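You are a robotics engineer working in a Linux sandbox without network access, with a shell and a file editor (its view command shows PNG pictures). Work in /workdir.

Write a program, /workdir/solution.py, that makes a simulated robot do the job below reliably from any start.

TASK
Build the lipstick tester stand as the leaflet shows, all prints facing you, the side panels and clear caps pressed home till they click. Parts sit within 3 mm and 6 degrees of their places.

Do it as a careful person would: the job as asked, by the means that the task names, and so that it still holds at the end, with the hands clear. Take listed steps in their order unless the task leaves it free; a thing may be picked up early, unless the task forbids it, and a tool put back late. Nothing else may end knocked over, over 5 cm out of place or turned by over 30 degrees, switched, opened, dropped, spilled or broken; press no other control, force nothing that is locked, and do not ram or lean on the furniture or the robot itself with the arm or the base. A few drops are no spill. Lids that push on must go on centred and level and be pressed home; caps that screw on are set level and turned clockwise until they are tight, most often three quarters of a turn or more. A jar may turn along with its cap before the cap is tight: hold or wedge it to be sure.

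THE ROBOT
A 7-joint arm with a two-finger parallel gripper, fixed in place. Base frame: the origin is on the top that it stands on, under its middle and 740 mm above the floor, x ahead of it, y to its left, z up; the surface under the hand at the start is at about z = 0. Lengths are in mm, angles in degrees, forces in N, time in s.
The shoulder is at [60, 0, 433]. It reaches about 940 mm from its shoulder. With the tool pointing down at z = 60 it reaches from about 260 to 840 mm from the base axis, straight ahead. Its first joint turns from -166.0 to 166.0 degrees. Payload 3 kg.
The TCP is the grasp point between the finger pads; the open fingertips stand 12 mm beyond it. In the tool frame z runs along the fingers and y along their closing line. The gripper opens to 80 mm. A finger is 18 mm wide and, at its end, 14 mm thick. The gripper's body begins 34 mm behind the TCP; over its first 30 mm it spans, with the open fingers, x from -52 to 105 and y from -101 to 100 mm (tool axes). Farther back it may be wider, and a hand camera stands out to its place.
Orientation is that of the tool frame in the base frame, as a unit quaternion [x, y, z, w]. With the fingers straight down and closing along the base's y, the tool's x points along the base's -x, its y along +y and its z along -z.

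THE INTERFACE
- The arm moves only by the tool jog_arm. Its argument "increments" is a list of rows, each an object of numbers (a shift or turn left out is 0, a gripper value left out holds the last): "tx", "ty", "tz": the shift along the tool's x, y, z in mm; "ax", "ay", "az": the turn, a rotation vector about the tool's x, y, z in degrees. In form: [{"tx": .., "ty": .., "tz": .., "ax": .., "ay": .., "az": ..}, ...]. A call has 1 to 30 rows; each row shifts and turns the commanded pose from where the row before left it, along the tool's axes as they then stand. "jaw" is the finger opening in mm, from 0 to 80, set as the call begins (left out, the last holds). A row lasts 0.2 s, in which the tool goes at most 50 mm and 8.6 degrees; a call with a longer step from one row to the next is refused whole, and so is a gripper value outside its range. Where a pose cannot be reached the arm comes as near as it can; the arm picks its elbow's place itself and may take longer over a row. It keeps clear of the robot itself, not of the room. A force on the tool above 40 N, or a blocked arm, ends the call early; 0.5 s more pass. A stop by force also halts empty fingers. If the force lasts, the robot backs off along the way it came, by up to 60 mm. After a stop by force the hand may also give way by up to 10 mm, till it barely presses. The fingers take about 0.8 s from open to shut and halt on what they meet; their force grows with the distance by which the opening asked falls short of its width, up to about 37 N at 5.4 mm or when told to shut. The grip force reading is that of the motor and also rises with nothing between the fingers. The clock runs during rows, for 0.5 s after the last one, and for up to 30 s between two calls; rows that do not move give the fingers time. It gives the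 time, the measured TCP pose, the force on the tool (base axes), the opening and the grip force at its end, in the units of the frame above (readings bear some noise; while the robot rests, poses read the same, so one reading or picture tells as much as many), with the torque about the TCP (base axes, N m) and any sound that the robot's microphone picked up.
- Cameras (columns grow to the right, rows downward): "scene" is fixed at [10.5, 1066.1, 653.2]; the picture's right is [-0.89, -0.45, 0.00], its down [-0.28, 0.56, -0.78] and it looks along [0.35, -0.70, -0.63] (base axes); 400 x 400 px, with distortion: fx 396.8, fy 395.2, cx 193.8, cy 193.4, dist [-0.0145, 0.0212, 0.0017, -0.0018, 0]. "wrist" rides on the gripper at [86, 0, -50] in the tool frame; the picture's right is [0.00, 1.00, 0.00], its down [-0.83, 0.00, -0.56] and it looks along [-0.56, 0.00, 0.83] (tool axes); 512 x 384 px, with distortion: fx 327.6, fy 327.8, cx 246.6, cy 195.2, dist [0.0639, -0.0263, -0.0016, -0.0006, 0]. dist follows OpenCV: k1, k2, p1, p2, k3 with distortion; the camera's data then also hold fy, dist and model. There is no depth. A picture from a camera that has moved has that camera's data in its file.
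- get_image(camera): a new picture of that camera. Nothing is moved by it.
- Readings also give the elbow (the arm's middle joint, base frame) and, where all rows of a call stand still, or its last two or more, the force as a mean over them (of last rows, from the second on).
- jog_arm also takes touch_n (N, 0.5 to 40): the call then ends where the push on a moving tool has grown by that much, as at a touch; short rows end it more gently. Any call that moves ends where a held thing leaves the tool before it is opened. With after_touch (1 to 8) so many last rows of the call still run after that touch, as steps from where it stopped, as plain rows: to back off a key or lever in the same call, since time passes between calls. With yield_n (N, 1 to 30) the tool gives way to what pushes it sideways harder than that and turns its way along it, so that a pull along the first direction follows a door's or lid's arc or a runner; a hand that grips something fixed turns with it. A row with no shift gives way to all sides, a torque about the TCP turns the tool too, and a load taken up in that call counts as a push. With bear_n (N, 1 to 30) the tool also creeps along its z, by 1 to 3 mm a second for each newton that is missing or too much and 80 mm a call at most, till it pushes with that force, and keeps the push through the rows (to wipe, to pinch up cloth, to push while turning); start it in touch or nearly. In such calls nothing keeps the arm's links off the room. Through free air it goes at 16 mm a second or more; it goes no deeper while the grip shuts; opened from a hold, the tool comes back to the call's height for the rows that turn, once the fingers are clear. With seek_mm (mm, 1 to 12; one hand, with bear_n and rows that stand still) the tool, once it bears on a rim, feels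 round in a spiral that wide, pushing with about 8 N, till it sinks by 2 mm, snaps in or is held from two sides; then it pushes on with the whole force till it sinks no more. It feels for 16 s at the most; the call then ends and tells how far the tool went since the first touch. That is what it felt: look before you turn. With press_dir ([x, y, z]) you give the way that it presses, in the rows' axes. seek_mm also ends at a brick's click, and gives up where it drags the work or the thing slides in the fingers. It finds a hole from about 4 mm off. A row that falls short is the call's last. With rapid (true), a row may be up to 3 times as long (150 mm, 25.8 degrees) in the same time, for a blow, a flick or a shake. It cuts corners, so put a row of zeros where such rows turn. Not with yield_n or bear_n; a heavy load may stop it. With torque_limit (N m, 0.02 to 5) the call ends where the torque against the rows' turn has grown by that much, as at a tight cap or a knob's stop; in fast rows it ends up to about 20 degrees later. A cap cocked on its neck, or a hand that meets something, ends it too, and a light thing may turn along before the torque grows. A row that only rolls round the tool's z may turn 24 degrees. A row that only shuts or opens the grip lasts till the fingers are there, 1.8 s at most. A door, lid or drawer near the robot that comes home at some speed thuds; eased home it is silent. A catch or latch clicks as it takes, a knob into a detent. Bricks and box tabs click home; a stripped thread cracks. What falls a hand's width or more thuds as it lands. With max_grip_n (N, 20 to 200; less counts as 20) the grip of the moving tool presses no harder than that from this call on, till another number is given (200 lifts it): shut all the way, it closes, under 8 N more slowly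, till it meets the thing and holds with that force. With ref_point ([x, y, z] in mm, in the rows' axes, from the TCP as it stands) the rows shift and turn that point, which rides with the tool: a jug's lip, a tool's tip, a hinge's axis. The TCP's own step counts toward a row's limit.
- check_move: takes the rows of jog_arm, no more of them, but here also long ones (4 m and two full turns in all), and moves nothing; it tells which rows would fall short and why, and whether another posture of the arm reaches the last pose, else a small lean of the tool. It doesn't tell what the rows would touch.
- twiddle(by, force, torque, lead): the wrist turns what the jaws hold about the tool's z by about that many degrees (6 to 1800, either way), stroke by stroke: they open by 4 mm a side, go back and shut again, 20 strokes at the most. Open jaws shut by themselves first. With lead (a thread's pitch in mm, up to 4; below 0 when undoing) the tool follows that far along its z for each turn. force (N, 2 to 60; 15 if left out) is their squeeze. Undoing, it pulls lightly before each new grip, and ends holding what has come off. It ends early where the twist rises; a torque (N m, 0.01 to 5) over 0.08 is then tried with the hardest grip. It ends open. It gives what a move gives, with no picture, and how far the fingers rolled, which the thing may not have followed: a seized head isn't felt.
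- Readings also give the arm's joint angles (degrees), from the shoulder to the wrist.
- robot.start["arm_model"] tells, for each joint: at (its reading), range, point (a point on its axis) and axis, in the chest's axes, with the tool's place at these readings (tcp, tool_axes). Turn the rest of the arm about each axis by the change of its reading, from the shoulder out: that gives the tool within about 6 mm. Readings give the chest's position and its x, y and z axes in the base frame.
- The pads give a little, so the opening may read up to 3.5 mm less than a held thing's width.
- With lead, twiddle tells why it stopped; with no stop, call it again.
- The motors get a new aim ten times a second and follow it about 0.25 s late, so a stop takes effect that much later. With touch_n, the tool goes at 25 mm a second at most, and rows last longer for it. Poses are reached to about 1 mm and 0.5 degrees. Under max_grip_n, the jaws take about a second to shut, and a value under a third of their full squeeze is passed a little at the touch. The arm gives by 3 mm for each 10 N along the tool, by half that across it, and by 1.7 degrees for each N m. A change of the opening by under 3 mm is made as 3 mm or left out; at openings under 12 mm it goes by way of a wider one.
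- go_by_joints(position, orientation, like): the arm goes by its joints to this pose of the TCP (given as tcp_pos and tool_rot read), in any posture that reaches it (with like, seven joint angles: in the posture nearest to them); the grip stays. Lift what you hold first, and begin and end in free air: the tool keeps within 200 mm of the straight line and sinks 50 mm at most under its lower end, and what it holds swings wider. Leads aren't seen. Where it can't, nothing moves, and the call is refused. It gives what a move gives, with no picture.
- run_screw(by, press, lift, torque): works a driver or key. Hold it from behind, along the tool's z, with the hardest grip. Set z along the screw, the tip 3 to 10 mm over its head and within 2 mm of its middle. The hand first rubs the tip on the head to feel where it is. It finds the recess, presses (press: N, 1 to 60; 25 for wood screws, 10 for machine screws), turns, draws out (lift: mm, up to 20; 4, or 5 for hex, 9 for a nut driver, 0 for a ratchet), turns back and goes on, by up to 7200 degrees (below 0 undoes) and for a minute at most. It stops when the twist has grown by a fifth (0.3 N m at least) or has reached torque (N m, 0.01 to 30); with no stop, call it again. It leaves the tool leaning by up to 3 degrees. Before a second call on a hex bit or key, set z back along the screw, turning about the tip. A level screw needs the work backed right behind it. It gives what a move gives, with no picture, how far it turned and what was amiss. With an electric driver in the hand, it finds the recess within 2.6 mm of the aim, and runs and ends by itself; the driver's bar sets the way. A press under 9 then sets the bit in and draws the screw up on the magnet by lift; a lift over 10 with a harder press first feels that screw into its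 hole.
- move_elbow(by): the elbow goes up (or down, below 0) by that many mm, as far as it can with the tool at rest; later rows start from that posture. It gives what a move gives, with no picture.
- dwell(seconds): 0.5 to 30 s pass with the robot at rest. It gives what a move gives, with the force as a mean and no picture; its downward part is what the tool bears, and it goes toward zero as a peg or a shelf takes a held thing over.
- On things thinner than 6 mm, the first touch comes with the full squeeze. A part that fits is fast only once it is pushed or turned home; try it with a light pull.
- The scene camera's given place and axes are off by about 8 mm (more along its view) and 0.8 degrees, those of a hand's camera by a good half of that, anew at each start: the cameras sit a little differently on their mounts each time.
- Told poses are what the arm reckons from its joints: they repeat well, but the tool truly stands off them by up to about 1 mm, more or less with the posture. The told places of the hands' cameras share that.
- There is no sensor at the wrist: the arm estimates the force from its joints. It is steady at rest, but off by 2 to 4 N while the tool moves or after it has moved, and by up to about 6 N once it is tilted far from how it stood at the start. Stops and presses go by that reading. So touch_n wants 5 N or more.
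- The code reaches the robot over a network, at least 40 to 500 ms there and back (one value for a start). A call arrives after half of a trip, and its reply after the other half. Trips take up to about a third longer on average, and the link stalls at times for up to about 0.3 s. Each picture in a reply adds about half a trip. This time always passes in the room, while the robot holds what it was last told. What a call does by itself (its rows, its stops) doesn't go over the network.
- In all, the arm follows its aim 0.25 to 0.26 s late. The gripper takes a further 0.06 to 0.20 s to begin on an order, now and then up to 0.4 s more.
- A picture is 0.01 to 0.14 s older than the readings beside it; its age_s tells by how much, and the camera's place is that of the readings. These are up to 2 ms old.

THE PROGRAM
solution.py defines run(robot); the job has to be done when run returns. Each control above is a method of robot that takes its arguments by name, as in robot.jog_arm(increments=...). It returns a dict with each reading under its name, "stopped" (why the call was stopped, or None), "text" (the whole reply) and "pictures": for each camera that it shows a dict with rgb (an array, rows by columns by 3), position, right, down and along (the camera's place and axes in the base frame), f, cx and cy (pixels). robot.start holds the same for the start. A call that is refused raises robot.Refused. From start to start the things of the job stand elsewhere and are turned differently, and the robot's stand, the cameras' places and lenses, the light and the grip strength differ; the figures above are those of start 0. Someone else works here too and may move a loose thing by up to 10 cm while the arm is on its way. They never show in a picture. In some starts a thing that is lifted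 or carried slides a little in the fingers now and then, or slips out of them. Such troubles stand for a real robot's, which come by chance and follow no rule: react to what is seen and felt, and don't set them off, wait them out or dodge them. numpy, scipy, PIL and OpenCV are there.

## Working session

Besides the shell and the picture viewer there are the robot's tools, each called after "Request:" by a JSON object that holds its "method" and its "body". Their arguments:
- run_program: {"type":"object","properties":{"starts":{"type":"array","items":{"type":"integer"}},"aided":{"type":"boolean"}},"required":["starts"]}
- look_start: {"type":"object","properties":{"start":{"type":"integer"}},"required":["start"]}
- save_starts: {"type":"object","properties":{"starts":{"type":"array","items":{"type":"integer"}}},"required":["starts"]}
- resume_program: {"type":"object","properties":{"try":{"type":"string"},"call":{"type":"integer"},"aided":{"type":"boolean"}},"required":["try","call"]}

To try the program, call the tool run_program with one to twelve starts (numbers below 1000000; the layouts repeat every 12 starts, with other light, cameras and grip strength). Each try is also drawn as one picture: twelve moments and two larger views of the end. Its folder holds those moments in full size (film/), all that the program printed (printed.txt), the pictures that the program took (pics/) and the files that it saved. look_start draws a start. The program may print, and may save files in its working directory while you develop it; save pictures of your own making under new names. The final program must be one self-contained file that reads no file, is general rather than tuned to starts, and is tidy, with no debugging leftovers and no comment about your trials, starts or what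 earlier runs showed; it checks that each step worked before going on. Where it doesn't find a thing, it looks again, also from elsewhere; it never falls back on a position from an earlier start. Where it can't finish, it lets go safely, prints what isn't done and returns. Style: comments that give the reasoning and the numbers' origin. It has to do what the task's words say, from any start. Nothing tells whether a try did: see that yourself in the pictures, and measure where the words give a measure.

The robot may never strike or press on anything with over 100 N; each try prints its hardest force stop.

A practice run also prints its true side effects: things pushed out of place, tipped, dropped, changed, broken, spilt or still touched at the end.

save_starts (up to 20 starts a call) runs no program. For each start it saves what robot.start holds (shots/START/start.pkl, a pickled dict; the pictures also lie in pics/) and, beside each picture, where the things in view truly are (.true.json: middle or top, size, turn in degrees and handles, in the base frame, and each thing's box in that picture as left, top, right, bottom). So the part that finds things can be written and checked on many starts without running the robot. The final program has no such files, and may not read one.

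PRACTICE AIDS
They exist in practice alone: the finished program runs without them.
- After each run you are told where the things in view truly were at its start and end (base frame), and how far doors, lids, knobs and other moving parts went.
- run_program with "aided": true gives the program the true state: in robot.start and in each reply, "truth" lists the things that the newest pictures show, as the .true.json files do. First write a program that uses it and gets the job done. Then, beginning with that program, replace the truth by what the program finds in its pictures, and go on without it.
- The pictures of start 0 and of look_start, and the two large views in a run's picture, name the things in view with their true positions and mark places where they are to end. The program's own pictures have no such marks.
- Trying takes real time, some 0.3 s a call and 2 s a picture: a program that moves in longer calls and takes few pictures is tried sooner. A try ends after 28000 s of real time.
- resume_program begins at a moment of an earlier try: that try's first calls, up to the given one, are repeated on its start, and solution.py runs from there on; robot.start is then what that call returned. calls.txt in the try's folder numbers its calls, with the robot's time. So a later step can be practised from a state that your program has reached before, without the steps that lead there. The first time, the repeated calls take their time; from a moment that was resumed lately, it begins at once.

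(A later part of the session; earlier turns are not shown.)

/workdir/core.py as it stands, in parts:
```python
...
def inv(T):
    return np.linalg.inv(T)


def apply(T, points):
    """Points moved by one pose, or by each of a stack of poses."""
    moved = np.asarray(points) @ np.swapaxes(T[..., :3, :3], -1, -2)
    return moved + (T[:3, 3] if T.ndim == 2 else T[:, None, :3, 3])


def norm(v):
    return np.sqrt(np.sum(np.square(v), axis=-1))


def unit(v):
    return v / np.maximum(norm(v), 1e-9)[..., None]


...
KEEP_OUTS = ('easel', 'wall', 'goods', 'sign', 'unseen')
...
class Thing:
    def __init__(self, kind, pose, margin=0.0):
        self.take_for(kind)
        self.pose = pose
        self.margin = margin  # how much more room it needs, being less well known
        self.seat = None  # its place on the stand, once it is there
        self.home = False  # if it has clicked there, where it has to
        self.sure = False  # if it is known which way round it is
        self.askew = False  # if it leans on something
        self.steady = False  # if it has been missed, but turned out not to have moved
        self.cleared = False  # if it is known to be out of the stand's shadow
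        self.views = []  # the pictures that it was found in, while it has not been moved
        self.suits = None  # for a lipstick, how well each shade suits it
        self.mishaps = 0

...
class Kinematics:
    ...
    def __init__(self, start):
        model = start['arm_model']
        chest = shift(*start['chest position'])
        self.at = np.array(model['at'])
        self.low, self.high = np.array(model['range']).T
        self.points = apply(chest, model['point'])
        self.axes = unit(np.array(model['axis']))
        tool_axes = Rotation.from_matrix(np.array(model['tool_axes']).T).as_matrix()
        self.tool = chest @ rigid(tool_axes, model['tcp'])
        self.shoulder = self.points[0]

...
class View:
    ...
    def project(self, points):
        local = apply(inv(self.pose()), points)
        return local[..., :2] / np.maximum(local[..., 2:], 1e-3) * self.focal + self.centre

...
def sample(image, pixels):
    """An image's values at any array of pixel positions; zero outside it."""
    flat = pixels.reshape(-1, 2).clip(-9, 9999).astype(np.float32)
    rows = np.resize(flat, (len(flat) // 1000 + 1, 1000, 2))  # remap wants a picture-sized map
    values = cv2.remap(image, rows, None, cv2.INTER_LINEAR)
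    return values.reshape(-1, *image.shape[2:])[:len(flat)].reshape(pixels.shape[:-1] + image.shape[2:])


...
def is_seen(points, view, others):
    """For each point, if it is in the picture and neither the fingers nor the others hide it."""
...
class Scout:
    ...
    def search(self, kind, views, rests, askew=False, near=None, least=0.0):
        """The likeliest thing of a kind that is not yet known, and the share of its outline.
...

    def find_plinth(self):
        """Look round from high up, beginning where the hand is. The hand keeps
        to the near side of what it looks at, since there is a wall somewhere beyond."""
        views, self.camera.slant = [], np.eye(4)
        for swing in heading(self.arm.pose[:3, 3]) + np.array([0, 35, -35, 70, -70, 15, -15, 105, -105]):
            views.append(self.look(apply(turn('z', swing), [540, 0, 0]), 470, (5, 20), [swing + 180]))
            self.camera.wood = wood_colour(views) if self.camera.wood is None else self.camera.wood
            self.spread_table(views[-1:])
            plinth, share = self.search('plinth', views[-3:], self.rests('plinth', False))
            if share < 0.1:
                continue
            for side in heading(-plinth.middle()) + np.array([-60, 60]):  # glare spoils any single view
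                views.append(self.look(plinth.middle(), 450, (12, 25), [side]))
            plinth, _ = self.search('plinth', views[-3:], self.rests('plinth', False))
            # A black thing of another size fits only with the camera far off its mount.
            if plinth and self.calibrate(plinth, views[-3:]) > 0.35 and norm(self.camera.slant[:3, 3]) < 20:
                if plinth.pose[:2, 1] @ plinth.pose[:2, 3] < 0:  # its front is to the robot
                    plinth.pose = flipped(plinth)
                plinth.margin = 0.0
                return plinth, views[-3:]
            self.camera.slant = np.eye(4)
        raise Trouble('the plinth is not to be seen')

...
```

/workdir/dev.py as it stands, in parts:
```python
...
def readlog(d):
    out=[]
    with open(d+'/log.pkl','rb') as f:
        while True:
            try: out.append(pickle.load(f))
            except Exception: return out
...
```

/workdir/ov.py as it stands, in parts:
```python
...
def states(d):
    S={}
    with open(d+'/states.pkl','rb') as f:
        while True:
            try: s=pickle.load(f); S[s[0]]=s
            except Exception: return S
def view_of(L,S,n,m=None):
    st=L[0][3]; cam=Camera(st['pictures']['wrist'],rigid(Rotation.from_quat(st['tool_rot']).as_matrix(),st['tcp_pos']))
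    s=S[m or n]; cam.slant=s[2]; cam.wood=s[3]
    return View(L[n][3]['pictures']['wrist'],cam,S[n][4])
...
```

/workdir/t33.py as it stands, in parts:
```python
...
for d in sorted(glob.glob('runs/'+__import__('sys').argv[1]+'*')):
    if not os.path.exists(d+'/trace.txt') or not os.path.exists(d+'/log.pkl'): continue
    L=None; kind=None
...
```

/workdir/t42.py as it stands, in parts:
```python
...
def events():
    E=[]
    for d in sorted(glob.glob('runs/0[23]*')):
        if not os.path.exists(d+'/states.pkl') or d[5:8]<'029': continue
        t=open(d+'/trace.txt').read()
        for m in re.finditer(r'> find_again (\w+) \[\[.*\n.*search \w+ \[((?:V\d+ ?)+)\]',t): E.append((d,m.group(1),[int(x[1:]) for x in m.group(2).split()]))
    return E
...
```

View /workdir/v/a.png

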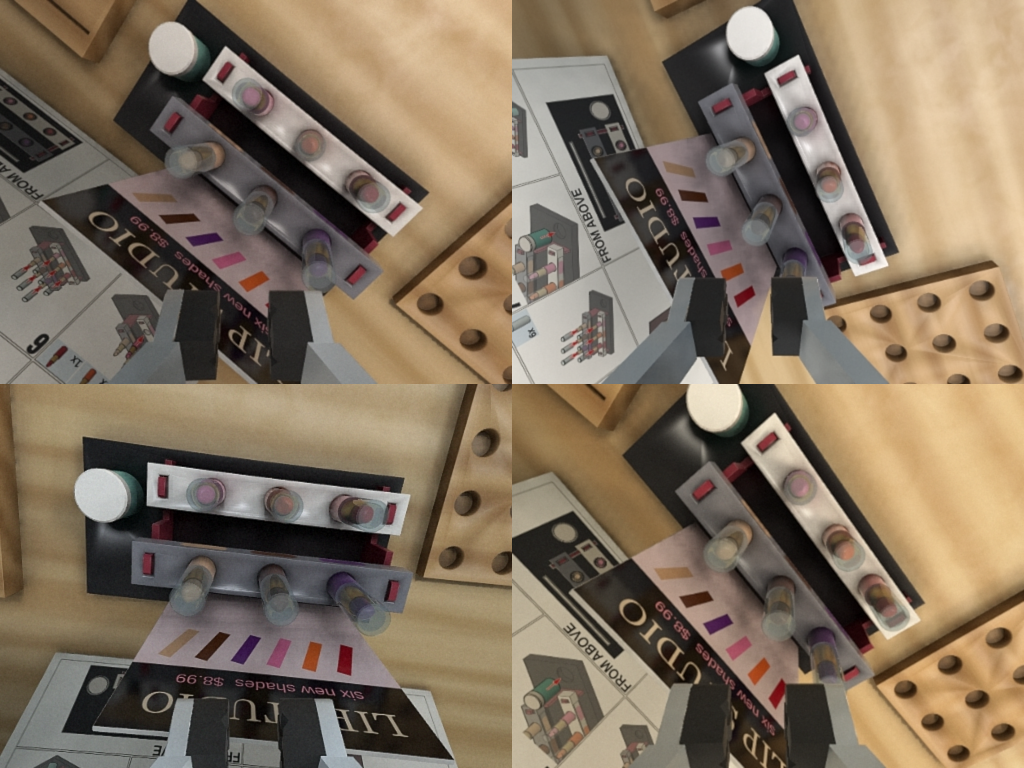

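```bash
cd /workdir && cat > t43.py <<'E'
import ov,dev,glob,os,re,cv2,numpy as np
from core import *
rows=[]; pots=[]; seen=set()
for d in sorted(glob.glob('runs/0[23]*'))[::-1]:
    if not os.path.exists(d+'/states.pkl'): continue
    lay=int(d.split('start')[1])%12; t=open(d+'/trace.txt').read()
    if lay in seen or 'pick grey' not in t or 'find_plinth' not in t[:200]: continue
    seen.add(lay); L=dev.readlog(d); S=ov.states(d); row=[]
    for k in('grey','white'):
        best=None
        for n,s in S.items():
            for kk,p in s[1]:
                if kk==k and p[2,3]>20 and n>100:
                    if n%1: continue
                    pic=L[n][3]['pictures']['wrist']; e=apply(inv(p),np.array(pic['position'])); sc=-unit(e)[1]/norm(e)
                    v=None
                    if sc>0.001 and (best is None or sc>best[0]):
                        v=ov.view_of(L,S,n)
                        if is_seen(apply(p,[[x,-17.5,9] for x in(-65,-54,0,54,65)]),v,[Thing(a,b) for a,b in s[1] if a not in KEEP_OUTS and a!=k]).all(): best=(sc,v,p)
        g=np.stack(np.meshgrid(np.arange(-108,108,.8),[-17],np.arange(22,-4,-.8),indexing='ij'),-1)[:,0].transpose(1,0,2)
        row.append(sample(best[1].rgb,best[1].project(apply(best[2],g))) if best else np.zeros(g.shape))
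    im=np.hstack(row).astype(np.uint8); cv2.putText(im,str(lay),(2,20),0,0.6,(0,255,0),2); rows.append(im)
    m=re.search(r'> pick pot.*\[V(\d+)',t)
    if m:
        n=int(m.group(1)); v=ov.view_of(L,S,n); p=[p for k,p in S[n][1] if k=='pot'][0]
        pots.append(cv2.getRectSubPix(v.rgb,(132,132),tuple(map(float,v.project(apply(p,[0,0,27]))))))
a=np.vstack(rows); pots+=[pots[0]*0]*(12-len(pots)); b=np.vstack([np.hstack(pots[i:i+4]) for i in(0,4,8)])
h=max(len(a),len(b)); cv2.imwrite('v/a.png',np.hstack([np.pad(x,((0,h-len(x)),(0,0),(0,0))) for x in(a,b)]).astype(np.uint8)[...,::-1])
E
python3 t43.py
```

```text
(no output)
```

View /workdir/v/a.png

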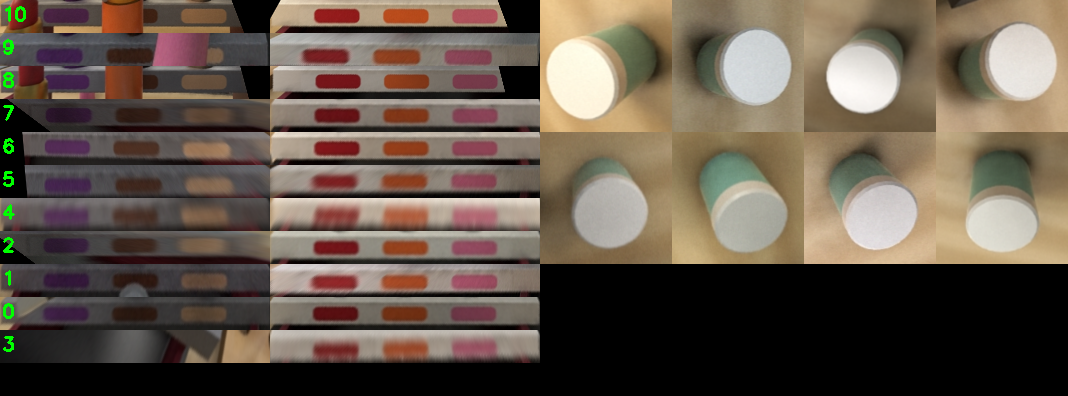

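```bash
cd /workdir && cat > why.sh <<'E'
# context of each trouble in a run: why.sh DIR [lines before] [after]
grep -v '> inspect\|> check_stand\|facing\|there V[0-9]* -> True\|> overview\|! mount\|is_barred' $1/trace.txt | grep -B${2:-4} -A${3:-4} ' ! ' | sed 's/  */ /g' | cut -c1-${4:-160}
E
sh why.sh runs/036_start45 4 6; sh why.sh runs/036_start43 2 6;  sh why.sh runs/036_start44 3 3
```

```text
 77 130 34 feel_in (627.1 30.8 15.1 y153.1 t171.6) 0.00 -> [-0.43 False]
 79 132 35 > mount seat:panel(-124,-12)
 85 145 38 refine panel(94.1 -280.9 16.0 y-3.7) [V85] -> 0.05 now panel(93.8 -282.2 16.0 y-4.7)
 92 157 41 refine panel(94.1 -280.9 16.0 y-3.7) [V85 V92] -> 0.07 now panel(96.1 -281.9 16.0 y-3.7)
 92 157 41 ! inspect Lost the panel is not where it should be
 93 158 41 > find_again panel [[94.1, -280.9, 58.0]]
 103 171 44 search panel [V97 V99 V103] arr -> [panel(101.8 -282.2 16.0 y179.1) 0.47]
 103 171 44 > mount seat:panel(66,-12)
 107 179 46 refine panel(181.5 -282.4 16.0 y178.9) [V107] -> 0.43 now panel(181.3 -284.4 16.0 y178.9)
 112 188 49 refine panel(181.3 -284.4 16.0 y178.9) [V107 V112] -> 0.31 now panel(180.9 -284.7 16.0 y178.2)
 112 188 49 refine card(140.2 -387.8 3.6 y179.2) [V11 V14 V17 V21 V25 V27] -> 0.41 now card(139.1 -388.8 3.6 y179.4)
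 52 86 26 refine coral(506.3 -469.5 0.0 y-83.9) [V4 V7 V10 V12 V15 V18] -> 0.46 now coral(504.7 -469.2 0.0 y-83.9)
 52 86 26 refine cap(618.1 -529.4 10.3 top>-177 t90) [V4 V7 V10 V12 V15 V18] -> 0.31 now cap(617.3 -528.5 10.3 top>-177 t90)
 52 86 28 ! plan NoWay no grasp of the cap has room
 52 86 28 ! move_aside NoWay no grasp of the cap has room
 52 86 28 > make_room cap(506.5 -555.4 10.4 top>-179 t90)
 52 86 29 > move_aside coral(504.7 -469.2 0.0 y-83.9)
 55 92 29 refine coral(504.7 -469.2 0.0 y-83.9) [V55] -> 0.46 now coral(504.7 -469.6 0.0 y-83.9)
 55 92 29 refine tray(607.7 -299.7 0.0 y89.9) [V4 V7 V10 V12 V15 V18] -> 0.58 now tray(607.7 -299.7 0.0 y89.9)
 55 92 29 refine cap(618.1 -529.4 10.3 top>-177 t90) [V4 V7 V10 V12 V15 V18] -> 0.36 now cap(618.2 -528.6 10.3 top>-176 t90)
 55 92 32 plan coral(504.7 -469.6 0.0 y-83.9) (362.6 -331.1 38.5 y-179.8) 35 [] -inf -> [way(c0.0 grasp(0 0 50 lean0 c0.0) yaw-144 tilt0 o28) (593.0 -9.8 0.0 y0
 131 237 48 plan white(347.6 246.6 0.0 y-63.7) (563.5 109.0 34.0 y-132.1) 45 [] 9 -> [way(c0.0 grasp(0 0 15 lean0 c0.0) yaw116 tilt0 o46) (563.5 109.0 34.0 y-13
 131 237 48 > pick white(347.6 246.6 0.0 y-63.7) way(c0.0 grasp(0 0 15 lean0 c0.0) yaw116 tilt0 o46) [V127 V131]
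 137 247 49 refine white(347.6 246.6 0.0 y-63.7) [V137] -> 0.02 now white(348.6 247.4 0.0 y-63.8)
 137 247 49 ! pick Lost the white is not where it should be
 138 248 49 > find_again white [[347.6, 246.6, 9.0]]
 148 261 51 search white [V141 V145 V148] arr -> [white(398.2 258.0 0.0 y116.2) 0.69]
 148 261 51 > mount seat:white(-28,-40)
```

Request:
{"method": "run_program", "body": {"starts": [47,39,52,54,53,49]}}

```text
start 47: the program ran to its end; ended at 1172 s after 704 calls; force stops 0; side effects: none; picture: runs/037_start47/film.png
truly, at the start (base frame, mm): lipstick stand plinth middle [371.0, 341.0, 10.0], turned -88.0 degrees; white tier bar middle [230.0, 286.0, 9.0], turned -98.0 degrees; ruby tester lipstick middle [54.0, 499.0, 38.0], turned -105.0 degrees; coral tester lipstick middle [480.0, 723.0, 38.0], turned -116.0 degrees; peony tester lipstick middle [514.0, 681.0, 38.0], turned -8.0 degrees; grey tier bar middle [89.0, 289.0, 9.0], turned -93.0 degrees; violet tester lipstick middle [445.0, 530.0, 38.0], turned 55.0 degrees; cocoa tester lipstick middle [179.0, 706.0, 38.0], turned -72.0 degrees; sand tester lipstick middle [378.0, 516.0, 38.0], turned 67.0 degrees; header card middle [461.0, 80.0, 104.0], turned -92.0 degrees; applicator pot middle [181.0, 463.0, 27.0], turned -13.0 degrees; stepped side panel middle [355.0, 123.0, 58.0], turned -92.0 degrees; stepped side panel middle [353.0, 43.0, 58.0], turned -92.0 degrees; clear lipstick cap middle [313.0, 695.0, 10.0], turned 91.0 degrees; clear lipstick cap middle [250.0, 438.0, 11.0], turned -160.0 degrees; clear lipstick cap middle [237.0, 714.0, 11.0], turned -54.0 degrees
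truly, at the end (base frame, mm): lipstick stand plinth middle [371.0, 341.0, 10.0], turned -88.0 degrees; white tier bar middle [330.0, 369.0, 43.0], turned -88.0 degrees; ruby tester lipstick middle [328.0, 424.0, 76.0], turned 80.0 degrees; coral tester lipstick middle [330.0, 369.0, 76.0], turned -132.0 degrees; peony tester lipstick middle [332.0, 314.0, 76.0], turned 6.0 degrees; grey tier bar middle [386.0, 371.0, 79.0], turned -88.0 degrees; violet tester lipstick middle [384.0, 426.0, 112.0], turned 151.0 degrees; cocoa tester lipstick middle [387.0, 371.0, 112.0], turned -170.0 degrees; sand tester lipstick middle [388.0, 316.0, 112.0], turned 40.0 degrees; header card middle [431.0, 372.0, 106.0], turned -88.0 degrees; applicator pot middle [349.0, 229.0, 37.0], turned 105.0 degrees; stepped side panel middle [361.0, 274.0, 50.0], turned -88.0 degrees; stepped side panel middle [354.0, 464.0, 50.0], turned -88.0 degrees; clear lipstick cap middle [330.0, 369.0, 96.0], turned -176.0 degrees; clear lipstick cap middle [384.0, 426.0, 132.0], turned 48.0 degrees; clear lipstick cap middle [388.0, 316.0, 132.0], turned 19.0 degrees
The stand is built.
calls 704 time 1171.3 cpu 186
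plinth (371.0 341.1 -0.0 y-87.8)

start 39: the program ran to its end; ended at 1255 s after 745 calls; force stops 0; side effects: none; picture: runs/037_start39/film.png
truly, at the start (base frame, mm): lipstick stand plinth middle [349.0, -391.0, 10.0], turned -180.0 degrees; white tier bar middle [331.0, -165.0, 9.0], turned 175.0 degrees; ruby tester lipstick middle [713.0, -215.0, 38.0], turned 89.0 degrees; coral tester lipstick middle [485.0, -237.0, 38.0], turned 149.0 degrees; peony tester lipstick middle [546.0, -178.0, 38.0], turned 90.0 degrees; grey tier bar middle [308.0, -252.0, 9.0], turned 178.0 degrees; violet tester lipstick middle [622.0, -468.0, 38.0], turned -132.0 degrees; cocoa tester lipstick middle [686.0, -534.0, 38.0], turned 87.0 degrees; sand tester lipstick middle [490.0, -123.0, 38.0], turned 171.0 degrees; header card middle [78.0, -364.0, 104.0], turned 179.0 degrees; applicator pot middle [177.0, -100.0, 27.0], turned 20.0 degrees; stepped side panel middle [119.0, -258.0, 58.0], turned 179.0 degrees; stepped side panel middle [39.0, -257.0, 58.0], turned 179.0 degrees; clear lipstick cap middle [732.0, -314.0, 11.0], turned -35.0 degrees; clear lipstick cap middle [541.0, -460.0, 11.0], turned 16.0 degrees; clear lipstick cap middle [613.0, -119.0, 11.0], turned 46.0 degrees
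truly, at the end (base frame, mm): lipstick stand plinth middle [349.0, -391.0, 10.0], turned -180.0 degrees; white tier bar middle [378.0, -351.0, 43.0], turned -180.0 degrees; ruby tester lipstick middle [434.0, -351.0, 76.0], turned -167.0 degrees; coral tester lipstick middle [378.0, -352.0, 76.0], turned -100.0 degrees; peony tester lipstick middle [324.0, -351.0, 76.0], turned -107.0 degrees; grey tier bar middle [378.0, -407.0, 79.0], turned -180.0 degrees; violet tester lipstick middle [433.0, -408.0, 112.0], turned 122.0 degrees; cocoa tester lipstick middle [379.0, -408.0, 112.0], turned -118.0 degrees; sand tester lipstick middle [324.0, -408.0, 112.0], turned 67.0 degrees; header card middle [378.0, -448.0, 106.0], turned -180.0 degrees; applicator pot middle [238.0, -365.0, 37.0], turned -51.0 degrees; stepped side panel middle [283.0, -379.0, 50.0], turned -180.0 degrees; stepped side panel middle [473.0, -379.0, 50.0], turned -180.0 degrees; clear lipstick cap middle [378.0, -352.0, 96.0], turned 104.0 degrees; clear lipstick cap middle [324.0, -408.0, 132.0], turned -119.0 degrees; clear lipstick cap middle [379.0, -408.0, 132.0], turned -64.0 degrees
Trying again: the card does not sit well.
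The stand is built.
calls 745 time 1254.9 cpu 202
plinth (349.7 -391.1 0.0 y-179.9)

start 52: the program ran to its end; ended at 1379 s after 685 calls; force stops 0; side effects: none; picture: runs/037_start52/film.png
truly, at the start (base frame, mm): lipstick stand plinth middle [578.0, 38.0, 10.0], turned -134.0 degrees; white tier bar middle [427.0, 191.0, 9.0], turned 50.0 degrees; ruby tester lipstick middle [776.0, 395.0, 38.0], turned 45.0 degrees; coral tester lipstick middle [904.0, 127.0, 38.0], turned -152.0 degrees; peony tester lipstick middle [835.0, 325.0, 38.0], turned -70.0 degrees; grey tier bar middle [319.0, 219.0, 9.0], turned 50.0 degrees; violet tester lipstick middle [387.0, 38.0, 38.0], turned 37.0 degrees; cocoa tester lipstick middle [525.0, 436.0, 38.0], turned -82.0 degrees; sand tester lipstick middle [436.0, 325.0, 38.0], turned 1.0 degrees; header card middle [437.0, -203.0, 104.0], turned -137.0 degrees; applicator pot middle [256.0, 36.0, 27.0], turned -1.0 degrees; stepped side panel middle [394.0, -97.0, 58.0], turned -137.0 degrees; stepped side panel middle [335.0, -152.0, 58.0], turned -137.0 degrees; clear lipstick cap middle [582.0, 463.0, 11.0], turned -26.0 degrees; clear lipstick cap middle [653.0, 447.0, 11.0], turned -137.0 degrees; clear lipstick cap middle [530.0, 201.0, 11.0], turned -143.0 degrees
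truly, at the end (base frame, mm): lipstick stand plinth middle [578.0, 39.0, 10.0], turned -134.0 degrees; white tier bar middle [569.0, 88.0, 43.0], turned -134.0 degrees; ruby tester lipstick middle [607.0, 128.0, 76.0], turned -24.0 degrees; coral tester lipstick middle [569.0, 87.0, 76.0], turned -176.0 degrees; peony tester lipstick middle [531.0, 48.0, 76.0], turned -107.0 degrees; grey tier bar middle [610.0, 48.0, 79.0], turned -134.0 degrees; violet tester lipstick middle [649.0, 87.0, 112.0], turned 52.0 degrees; cocoa tester lipstick middle [610.0, 48.0, 112.0], turned -131.0 degrees; sand tester lipstick middle [572.0, 8.0, 112.0], turned -49.0 degrees; header card middle [642.0, 16.0, 106.0], turned -134.0 degrees; applicator pot middle [481.0, -23.0, 37.0], turned -142.0 degrees; stepped side panel middle [523.0, -1.0, 50.0], turned -134.0 degrees; stepped side panel middle [655.0, 136.0, 50.0], turned -134.0 degrees; clear lipstick cap middle [607.0, 128.0, 96.0], turned 68.0 degrees; clear lipstick cap middle [569.0, 87.0, 96.0], turned -5.0 degrees; clear lipstick cap middle [649.0, 87.0, 132.0], turned 15.0 degrees
Looking again: the cap is not where it should be.
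The stand is built.
calls 685 time 1378.5 cpu 191
plinth (577.8 39.1 -0.0 y-134.1)

start 54: the program ran to its end; ended at 1113 s after 589 calls; force stops 0; side effects: none; picture: runs/037_start54/film.png
truly, at the start (base frame, mm): lipstick stand plinth middle [500.0, 33.0, 10.0], turned -135.0 degrees; white tier bar middle [398.0, 180.0, 9.0], turned -139.0 degrees; ruby tester lipstick middle [248.0, 182.0, 38.0], turned -3.0 degrees; coral tester lipstick middle [680.0, 154.0, 38.0], turned 99.0 degrees; peony tester lipstick middle [851.0, 152.0, 38.0], turned 9.0 degrees; grey tier bar middle [421.0, 121.0, 9.0], turned 44.0 degrees; violet tester lipstick middle [803.0, 226.0, 38.0], turned 98.0 degrees; cocoa tester lipstick middle [727.0, 331.0, 38.0], turned -37.0 degrees; sand tester lipstick middle [744.0, 214.0, 38.0], turned -45.0 degrees; header card middle [325.0, -186.0, 104.0], turned -140.0 degrees; applicator pot middle [210.0, 53.0, 27.0], turned 3.0 degrees; stepped side panel middle [287.0, -78.0, 58.0], turned -140.0 degrees; stepped side panel middle [226.0, -130.0, 58.0], turned -140.0 degrees; clear lipstick cap middle [364.0, 347.0, 11.0], turned -21.0 degrees; clear lipstick cap middle [546.0, 488.0, 11.0], turned -132.0 degrees; clear lipstick cap middle [429.0, 430.0, 11.0], turned -56.0 degrees
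truly, at the end (base frame, mm): lipstick stand plinth middle [500.0, 33.0, 10.0], turned -135.0 degrees; white tier bar middle [491.0, 83.0, 43.0], turned -135.0 degrees; ruby tester lipstick middle [531.0, 121.0, 76.0], turned 54.0 degrees; coral tester lipstick middle [492.0, 83.0, 76.0], turned -107.0 degrees; peony tester lipstick middle [453.0, 44.0, 76.0], turned 7.0 degrees; grey tier bar middle [531.0, 42.0, 79.0], turned -135.0 degrees; violet tester lipstick middle [571.0, 81.0, 112.0], turned -90.0 degrees; cocoa tester lipstick middle [532.0, 42.0, 112.0], turned -28.0 degrees; sand tester lipstick middle [493.0, 3.0, 112.0], turned -48.0 degrees; header card middle [563.0, 10.0, 106.0], turned -135.0 degrees; applicator pot middle [401.0, -27.0, 37.0], turned -146.0 degrees; stepped side panel middle [444.0, -5.0, 50.0], turned -135.0 degrees; stepped side panel middle [578.0, 129.0, 50.0], turned -135.0 degrees; clear lipstick cap middle [532.0, 42.0, 132.0], turned 123.0 degrees; clear lipstick cap middle [492.0, 83.0, 96.0], turned 151.0 degrees; clear lipstick cap middle [493.0, 3.0, 132.0], turned -63.0 degrees
The stand is built.
calls 589 time 1112.0 cpu 163
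plinth (499.7 32.9 0.0 y-135.1)

start 53: the program ran to its end; ended at 1184 s after 708 calls; force stops 0; side effects: none; picture: runs/037_start53/film.png
truly, at the start (base frame, mm): lipstick stand plinth middle [409.0, 342.0, 10.0], turned -94.0 degrees; white tier bar middle [127.0, 394.0, 9.0], turned -141.0 degrees; ruby tester lipstick middle [473.0, 538.0, 38.0], turned -27.0 degrees; coral tester lipstick middle [555.0, 627.0, 38.0], turned -56.0 degrees; peony tester lipstick middle [359.0, 718.0, 38.0], turned -172.0 degrees; grey tier bar middle [269.0, 364.0, 9.0], turned -91.0 degrees; violet tester lipstick middle [480.0, 693.0, 38.0], turned -4.0 degrees; cocoa tester lipstick middle [204.0, 510.0, 38.0], turned -68.0 degrees; sand tester lipstick middle [511.0, 634.0, 38.0], turned 22.0 degrees; header card middle [432.0, 70.0, 104.0], turned -83.0 degrees; applicator pot middle [172.0, 248.0, 27.0], turned 54.0 degrees; stepped side panel middle [321.0, 97.0, 58.0], turned -83.0 degrees; stepped side panel middle [331.0, 17.0, 58.0], turned -83.0 degrees; clear lipstick cap middle [424.0, 577.0, 11.0], turned 95.0 degrees; clear lipstick cap middle [215.0, 732.0, 11.0], turned 85.0 degrees; clear lipstick cap middle [269.0, 714.0, 11.0], turned 53.0 degrees
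truly, at the end (base frame, mm): lipstick stand plinth middle [409.0, 342.0, 10.0], turned -94.0 degrees; white tier bar middle [371.0, 374.0, 43.0], turned -94.0 degrees; ruby tester lipstick middle [375.0, 429.0, 76.0], turned 112.0 degrees; coral tester lipstick middle [371.0, 374.0, 76.0], turned -42.0 degrees; peony tester lipstick middle [368.0, 319.0, 76.0], turned 164.0 degrees; grey tier bar middle [427.0, 370.0, 79.0], turned -94.0 degrees; violet tester lipstick middle [432.0, 425.0, 112.0], turned 153.0 degrees; cocoa tester lipstick middle [428.0, 370.0, 112.0], turned -134.0 degrees; sand tester lipstick middle [424.0, 315.0, 112.0], turned -130.0 degrees; header card middle [472.0, 366.0, 106.0], turned -94.0 degrees; applicator pot middle [374.0, 233.0, 37.0], turned -54.0 degrees; stepped side panel middle [392.0, 277.0, 50.0], turned -94.0 degrees; stepped side panel middle [406.0, 466.0, 50.0], turned -94.0 degrees; clear lipstick cap middle [424.0, 315.0, 132.0], turned -3.0 degrees; clear lipstick cap middle [375.0, 429.0, 96.0], turned -138.0 degrees; clear lipstick cap middle [371.0, 374.0, 96.0], turned 129.0 degrees
Looking again: the cap is not where it should be.
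Looking again: the cap is not where it should be.
The stand is built.
calls 708 time 1183.2 cpu 187
plinth (409.0 342.3 -0.0 y-94.2)

start 49: the program ran to its end; ended at 1208 s after 708 calls; force stops 0; side effects: none; picture: runs/037_start49/film.png
truly, at the start (base frame, mm): lipstick stand plinth middle [585.0, 46.0, 10.0], turned -135.0 degrees; white tier bar middle [383.0, 232.0, 9.0], turned -18.0 degrees; ruby tester lipstick middle [594.0, 228.0, 38.0], turned 79.0 degrees; coral tester lipstick middle [700.0, -1.0, 38.0], turned -9.0 degrees; peony tester lipstick middle [836.0, 217.0, 38.0], turned -93.0 degrees; grey tier bar middle [480.0, 121.0, 9.0], turned -135.0 degrees; violet tester lipstick middle [457.0, 391.0, 38.0], turned -144.0 degrees; cocoa tester lipstick middle [492.0, 296.0, 38.0], turned -35.0 degrees; sand tester lipstick middle [885.0, 266.0, 38.0], turned -69.0 degrees; header card middle [394.0, -154.0, 104.0], turned -136.0 degrees; applicator pot middle [316.0, 126.0, 27.0], turned 99.0 degrees; stepped side panel middle [350.0, -49.0, 58.0], turned -136.0 degrees; stepped side panel middle [292.0, -104.0, 58.0], turned -136.0 degrees; clear lipstick cap middle [548.0, 260.0, 11.0], turned 43.0 degrees; clear lipstick cap middle [505.0, 451.0, 11.0], turned -152.0 degrees; clear lipstick cap middle [579.0, 435.0, 11.0], turned -147.0 degrees
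truly, at the end (base frame, mm): lipstick stand plinth middle [585.0, 46.0, 10.0], turned -135.0 degrees; white tier bar middle [577.0, 94.0, 43.0], turned -135.0 degrees; ruby tester lipstick middle [617.0, 133.0, 76.0], turned -175.0 degrees; coral tester lipstick middle [578.0, 94.0, 76.0], turned 30.0 degrees; peony tester lipstick middle [539.0, 56.0, 76.0], turned -105.0 degrees; grey tier bar middle [618.0, 55.0, 79.0], turned -135.0 degrees; violet tester lipstick middle [657.0, 94.0, 112.0], turned -4.0 degrees; cocoa tester lipstick middle [618.0, 55.0, 112.0], turned -53.0 degrees; sand tester lipstick middle [579.0, 16.0, 112.0], turned 82.0 degrees; header card middle [649.0, 23.0, 106.0], turned -135.0 degrees; applicator pot middle [488.0, -14.0, 37.0], turned 30.0 degrees; stepped side panel middle [530.0, 8.0, 50.0], turned -135.0 degrees; stepped side panel middle [664.0, 142.0, 50.0], turned -135.0 degrees; clear lipstick cap middle [657.0, 94.0, 132.0], turned 30.0 degrees; clear lipstick cap middle [618.0, 55.0, 132.0], turned -45.0 degrees; clear lipstick cap middle [579.0, 16.0, 132.0], turned -72.0 degrees
Looking again: the cap is not where it should be.
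Looking again: the cap is not where it should be.
The stand is built.
calls 708 time 1208.1 cpu 207
plinth (585.7 45.6 -0.0 y-135.1)
```

```bash
cd /workdir; ls; wc -l src/*; cat build.sh; cat solution.py; sh why.sh runs/037_start39 12 25 220 | head -150
```

```text
__pycache__
build.sh
cal0.npy
cal0.py
calall.py
calib.pkl
capdata.pkl
capdata.py
capf.pkl
capf.py
capg.py
caps.pkl
capview.py
col.pkl
collect.py
core.py
crop.py
crops.py
data.py
dev.py
droptest.py
e1.py
e2.py
e3.py
e4.py
e5.py
ed.py
ex.py
gain.pkl
geo.py
gmm.py
kin.py
lg.py
lib0.py
lip.pkl
lipdata.py
m1.py
nw.py
ov.py
pics
replay.py
runs
sheet.py
shots
show.py
sim.py
simall.txt
simtr
sol_tracer.py
solution.py
src
st2.py
start0
stats.pkl
stats.py
t1.py
t10.py
t11.py
t12.py
t13.py
t14.py
t15.py
t16.py
t17.py
t18.py
t19.py
t2.py
t20.py
t21.py
t22.py
t23.py
t24.py
t25.py
t26.py
t27.py
t28.py
t29.py
t3.py
t30.py
t31.py
t32.py
t33.py
t34.py
t35.py
t36.py
t37.py
t38.py
t39.py
t4.py
t40.py
t41.py
t42.py
t43.py
t5.py
t6.py
t7.py
t8.pkl
t8.py
t9.py
tab.py
tr.sh
tracer.py
v
why.py
why.sh
   299 src/a_shapes.py
   313 src/b_arm.py
   229 src/c_plan.py
   359 src/d_eyes.py
   359 src/e_scout.py
   359 src/f_job.py
  1918 total
cd /workdir; cat src/*.py > core.py
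import sys; sys.path.insert(0,'/workdir')
from tracer import run
 687 1153 192 > pick card(78.1 -363.6 3.7 y179.4) way(c0.2 grasp(28 0 182 lean0 c0.0) yaw-1 tilt1 o15) [V685 V687]
 692 1160 193 refine card(78.1 -363.6 3.7 y179.4) [V692] -> 0.61 now card(76.9 -362.4 3.7 y179.5)
 692 1160 193 refine card(76.9 -362.4 3.7 y179.5) [V685 V687 V692] -> 0.74 now card(78.2 -363.4 3.7 y179.3)
 696 1166 193 > insert seat:card(-28,60)
 703 1196 196 feel_in (350.1 -451.6 188.0 y-180.0 t180.0) 14 -> [3.90 True]
 707 1204 196 > verify card(378.1 -451.6 6.0 y-180.0)
 712 1210 197 refine plinth(349.6 -391.6 0.0 y-180.0) [V712] -> 0.71 now plinth(349.4 -391.0 0.0 y-179.9)
 712 1210 197 fit card(396.7 -451.8 13.1 y-179.3 t5.5) 0.68
 715 1213 197 refine plinth(349.5 -391.3 0.0 y-179.9) [V715] -> 0.70 now plinth(349.6 -391.2 0.0 y-179.9)
 715 1213 197 fit card(396.9 -451.4 13.8 y-179.7 t5.5) 0.68
 717 1215 198 refine plinth(349.6 -391.3 0.0 y-179.9) [V717] -> 0.59 now plinth(349.9 -391.1 0.0 y-179.9)
 717 1215 198 fit card(397.1 -451.6 14.0 y-179.7 t5.6) 0.64
 717 1215 198 ! verify Trouble the card does not sit well
 717 1215 198 > mount seat:card(-28,60)
 719 1217 198 refine card(397.1 -451.6 14.0 y-179.7 t5.6) [V719] -> 0.69 now card(396.8 -452.2 15.1 y-179.8 t5.3)
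 721 1219 198 refine card(396.8 -452.2 15.1 y-179.8 t5.3) [V719 V721] -> 0.69 now card(397.0 -452.6 15.4 y-179.7 t5.5)
 723 1220 198 refine card(397.0 -452.6 15.4 y-179.7 t5.5) [V719 V721 V723] -> 0.67 now card(397.1 -452.6 14.8 y-179.7 t5.5)
 723 1220 198 plan card(397.1 -452.6 14.8 y-179.7 t5.5) (378.3 -451.1 6.0 y-179.9) 34 [] 9 -> [way(c0.0 grasp(28 0 182 lean0 c0.0) yaw0 tilt5 o15) (378.3 -451.1 6.0 y-179.9)]
 723 1220 198 > pick card(397.1 -452.6 14.8 y-179.7 t5.5) way(c0.0 grasp(28 0 182 lean0 c0.0) yaw0 tilt5 o15) [V719 V721 V723]
 728 1228 200 refine card(397.1 -452.6 14.8 y-179.7 t5.5) [V728] -> 0.33 now card(395.7 -451.3 13.2 y-179.8 t5.4)
 728 1228 200 refine card(395.7 -451.3 13.2 y-179.8 t5.4) [V719 V721 V723 V728] -> 0.61 now card(397.1 -452.3 14.3 y-179.7 t5.4)
 732 1234 200 > insert seat:card(-28,60)
 736 1240 200 feel_in (350.3 -451.2 188.0 y-179.9 t180.0) 14 -> [0.40 True]
 740 1248 200 > verify card(378.3 -451.1 6.0 y-179.9)
 745 1255 202 refine plinth(349.7 -391.2 0.0 y-179.9) [V745] -> 0.72 now plinth(349.7 -391.1 0.0 y-179.9)
 745 1255 202 fit card(378.8 -451.5 6.0 y179.9) 0.67
```

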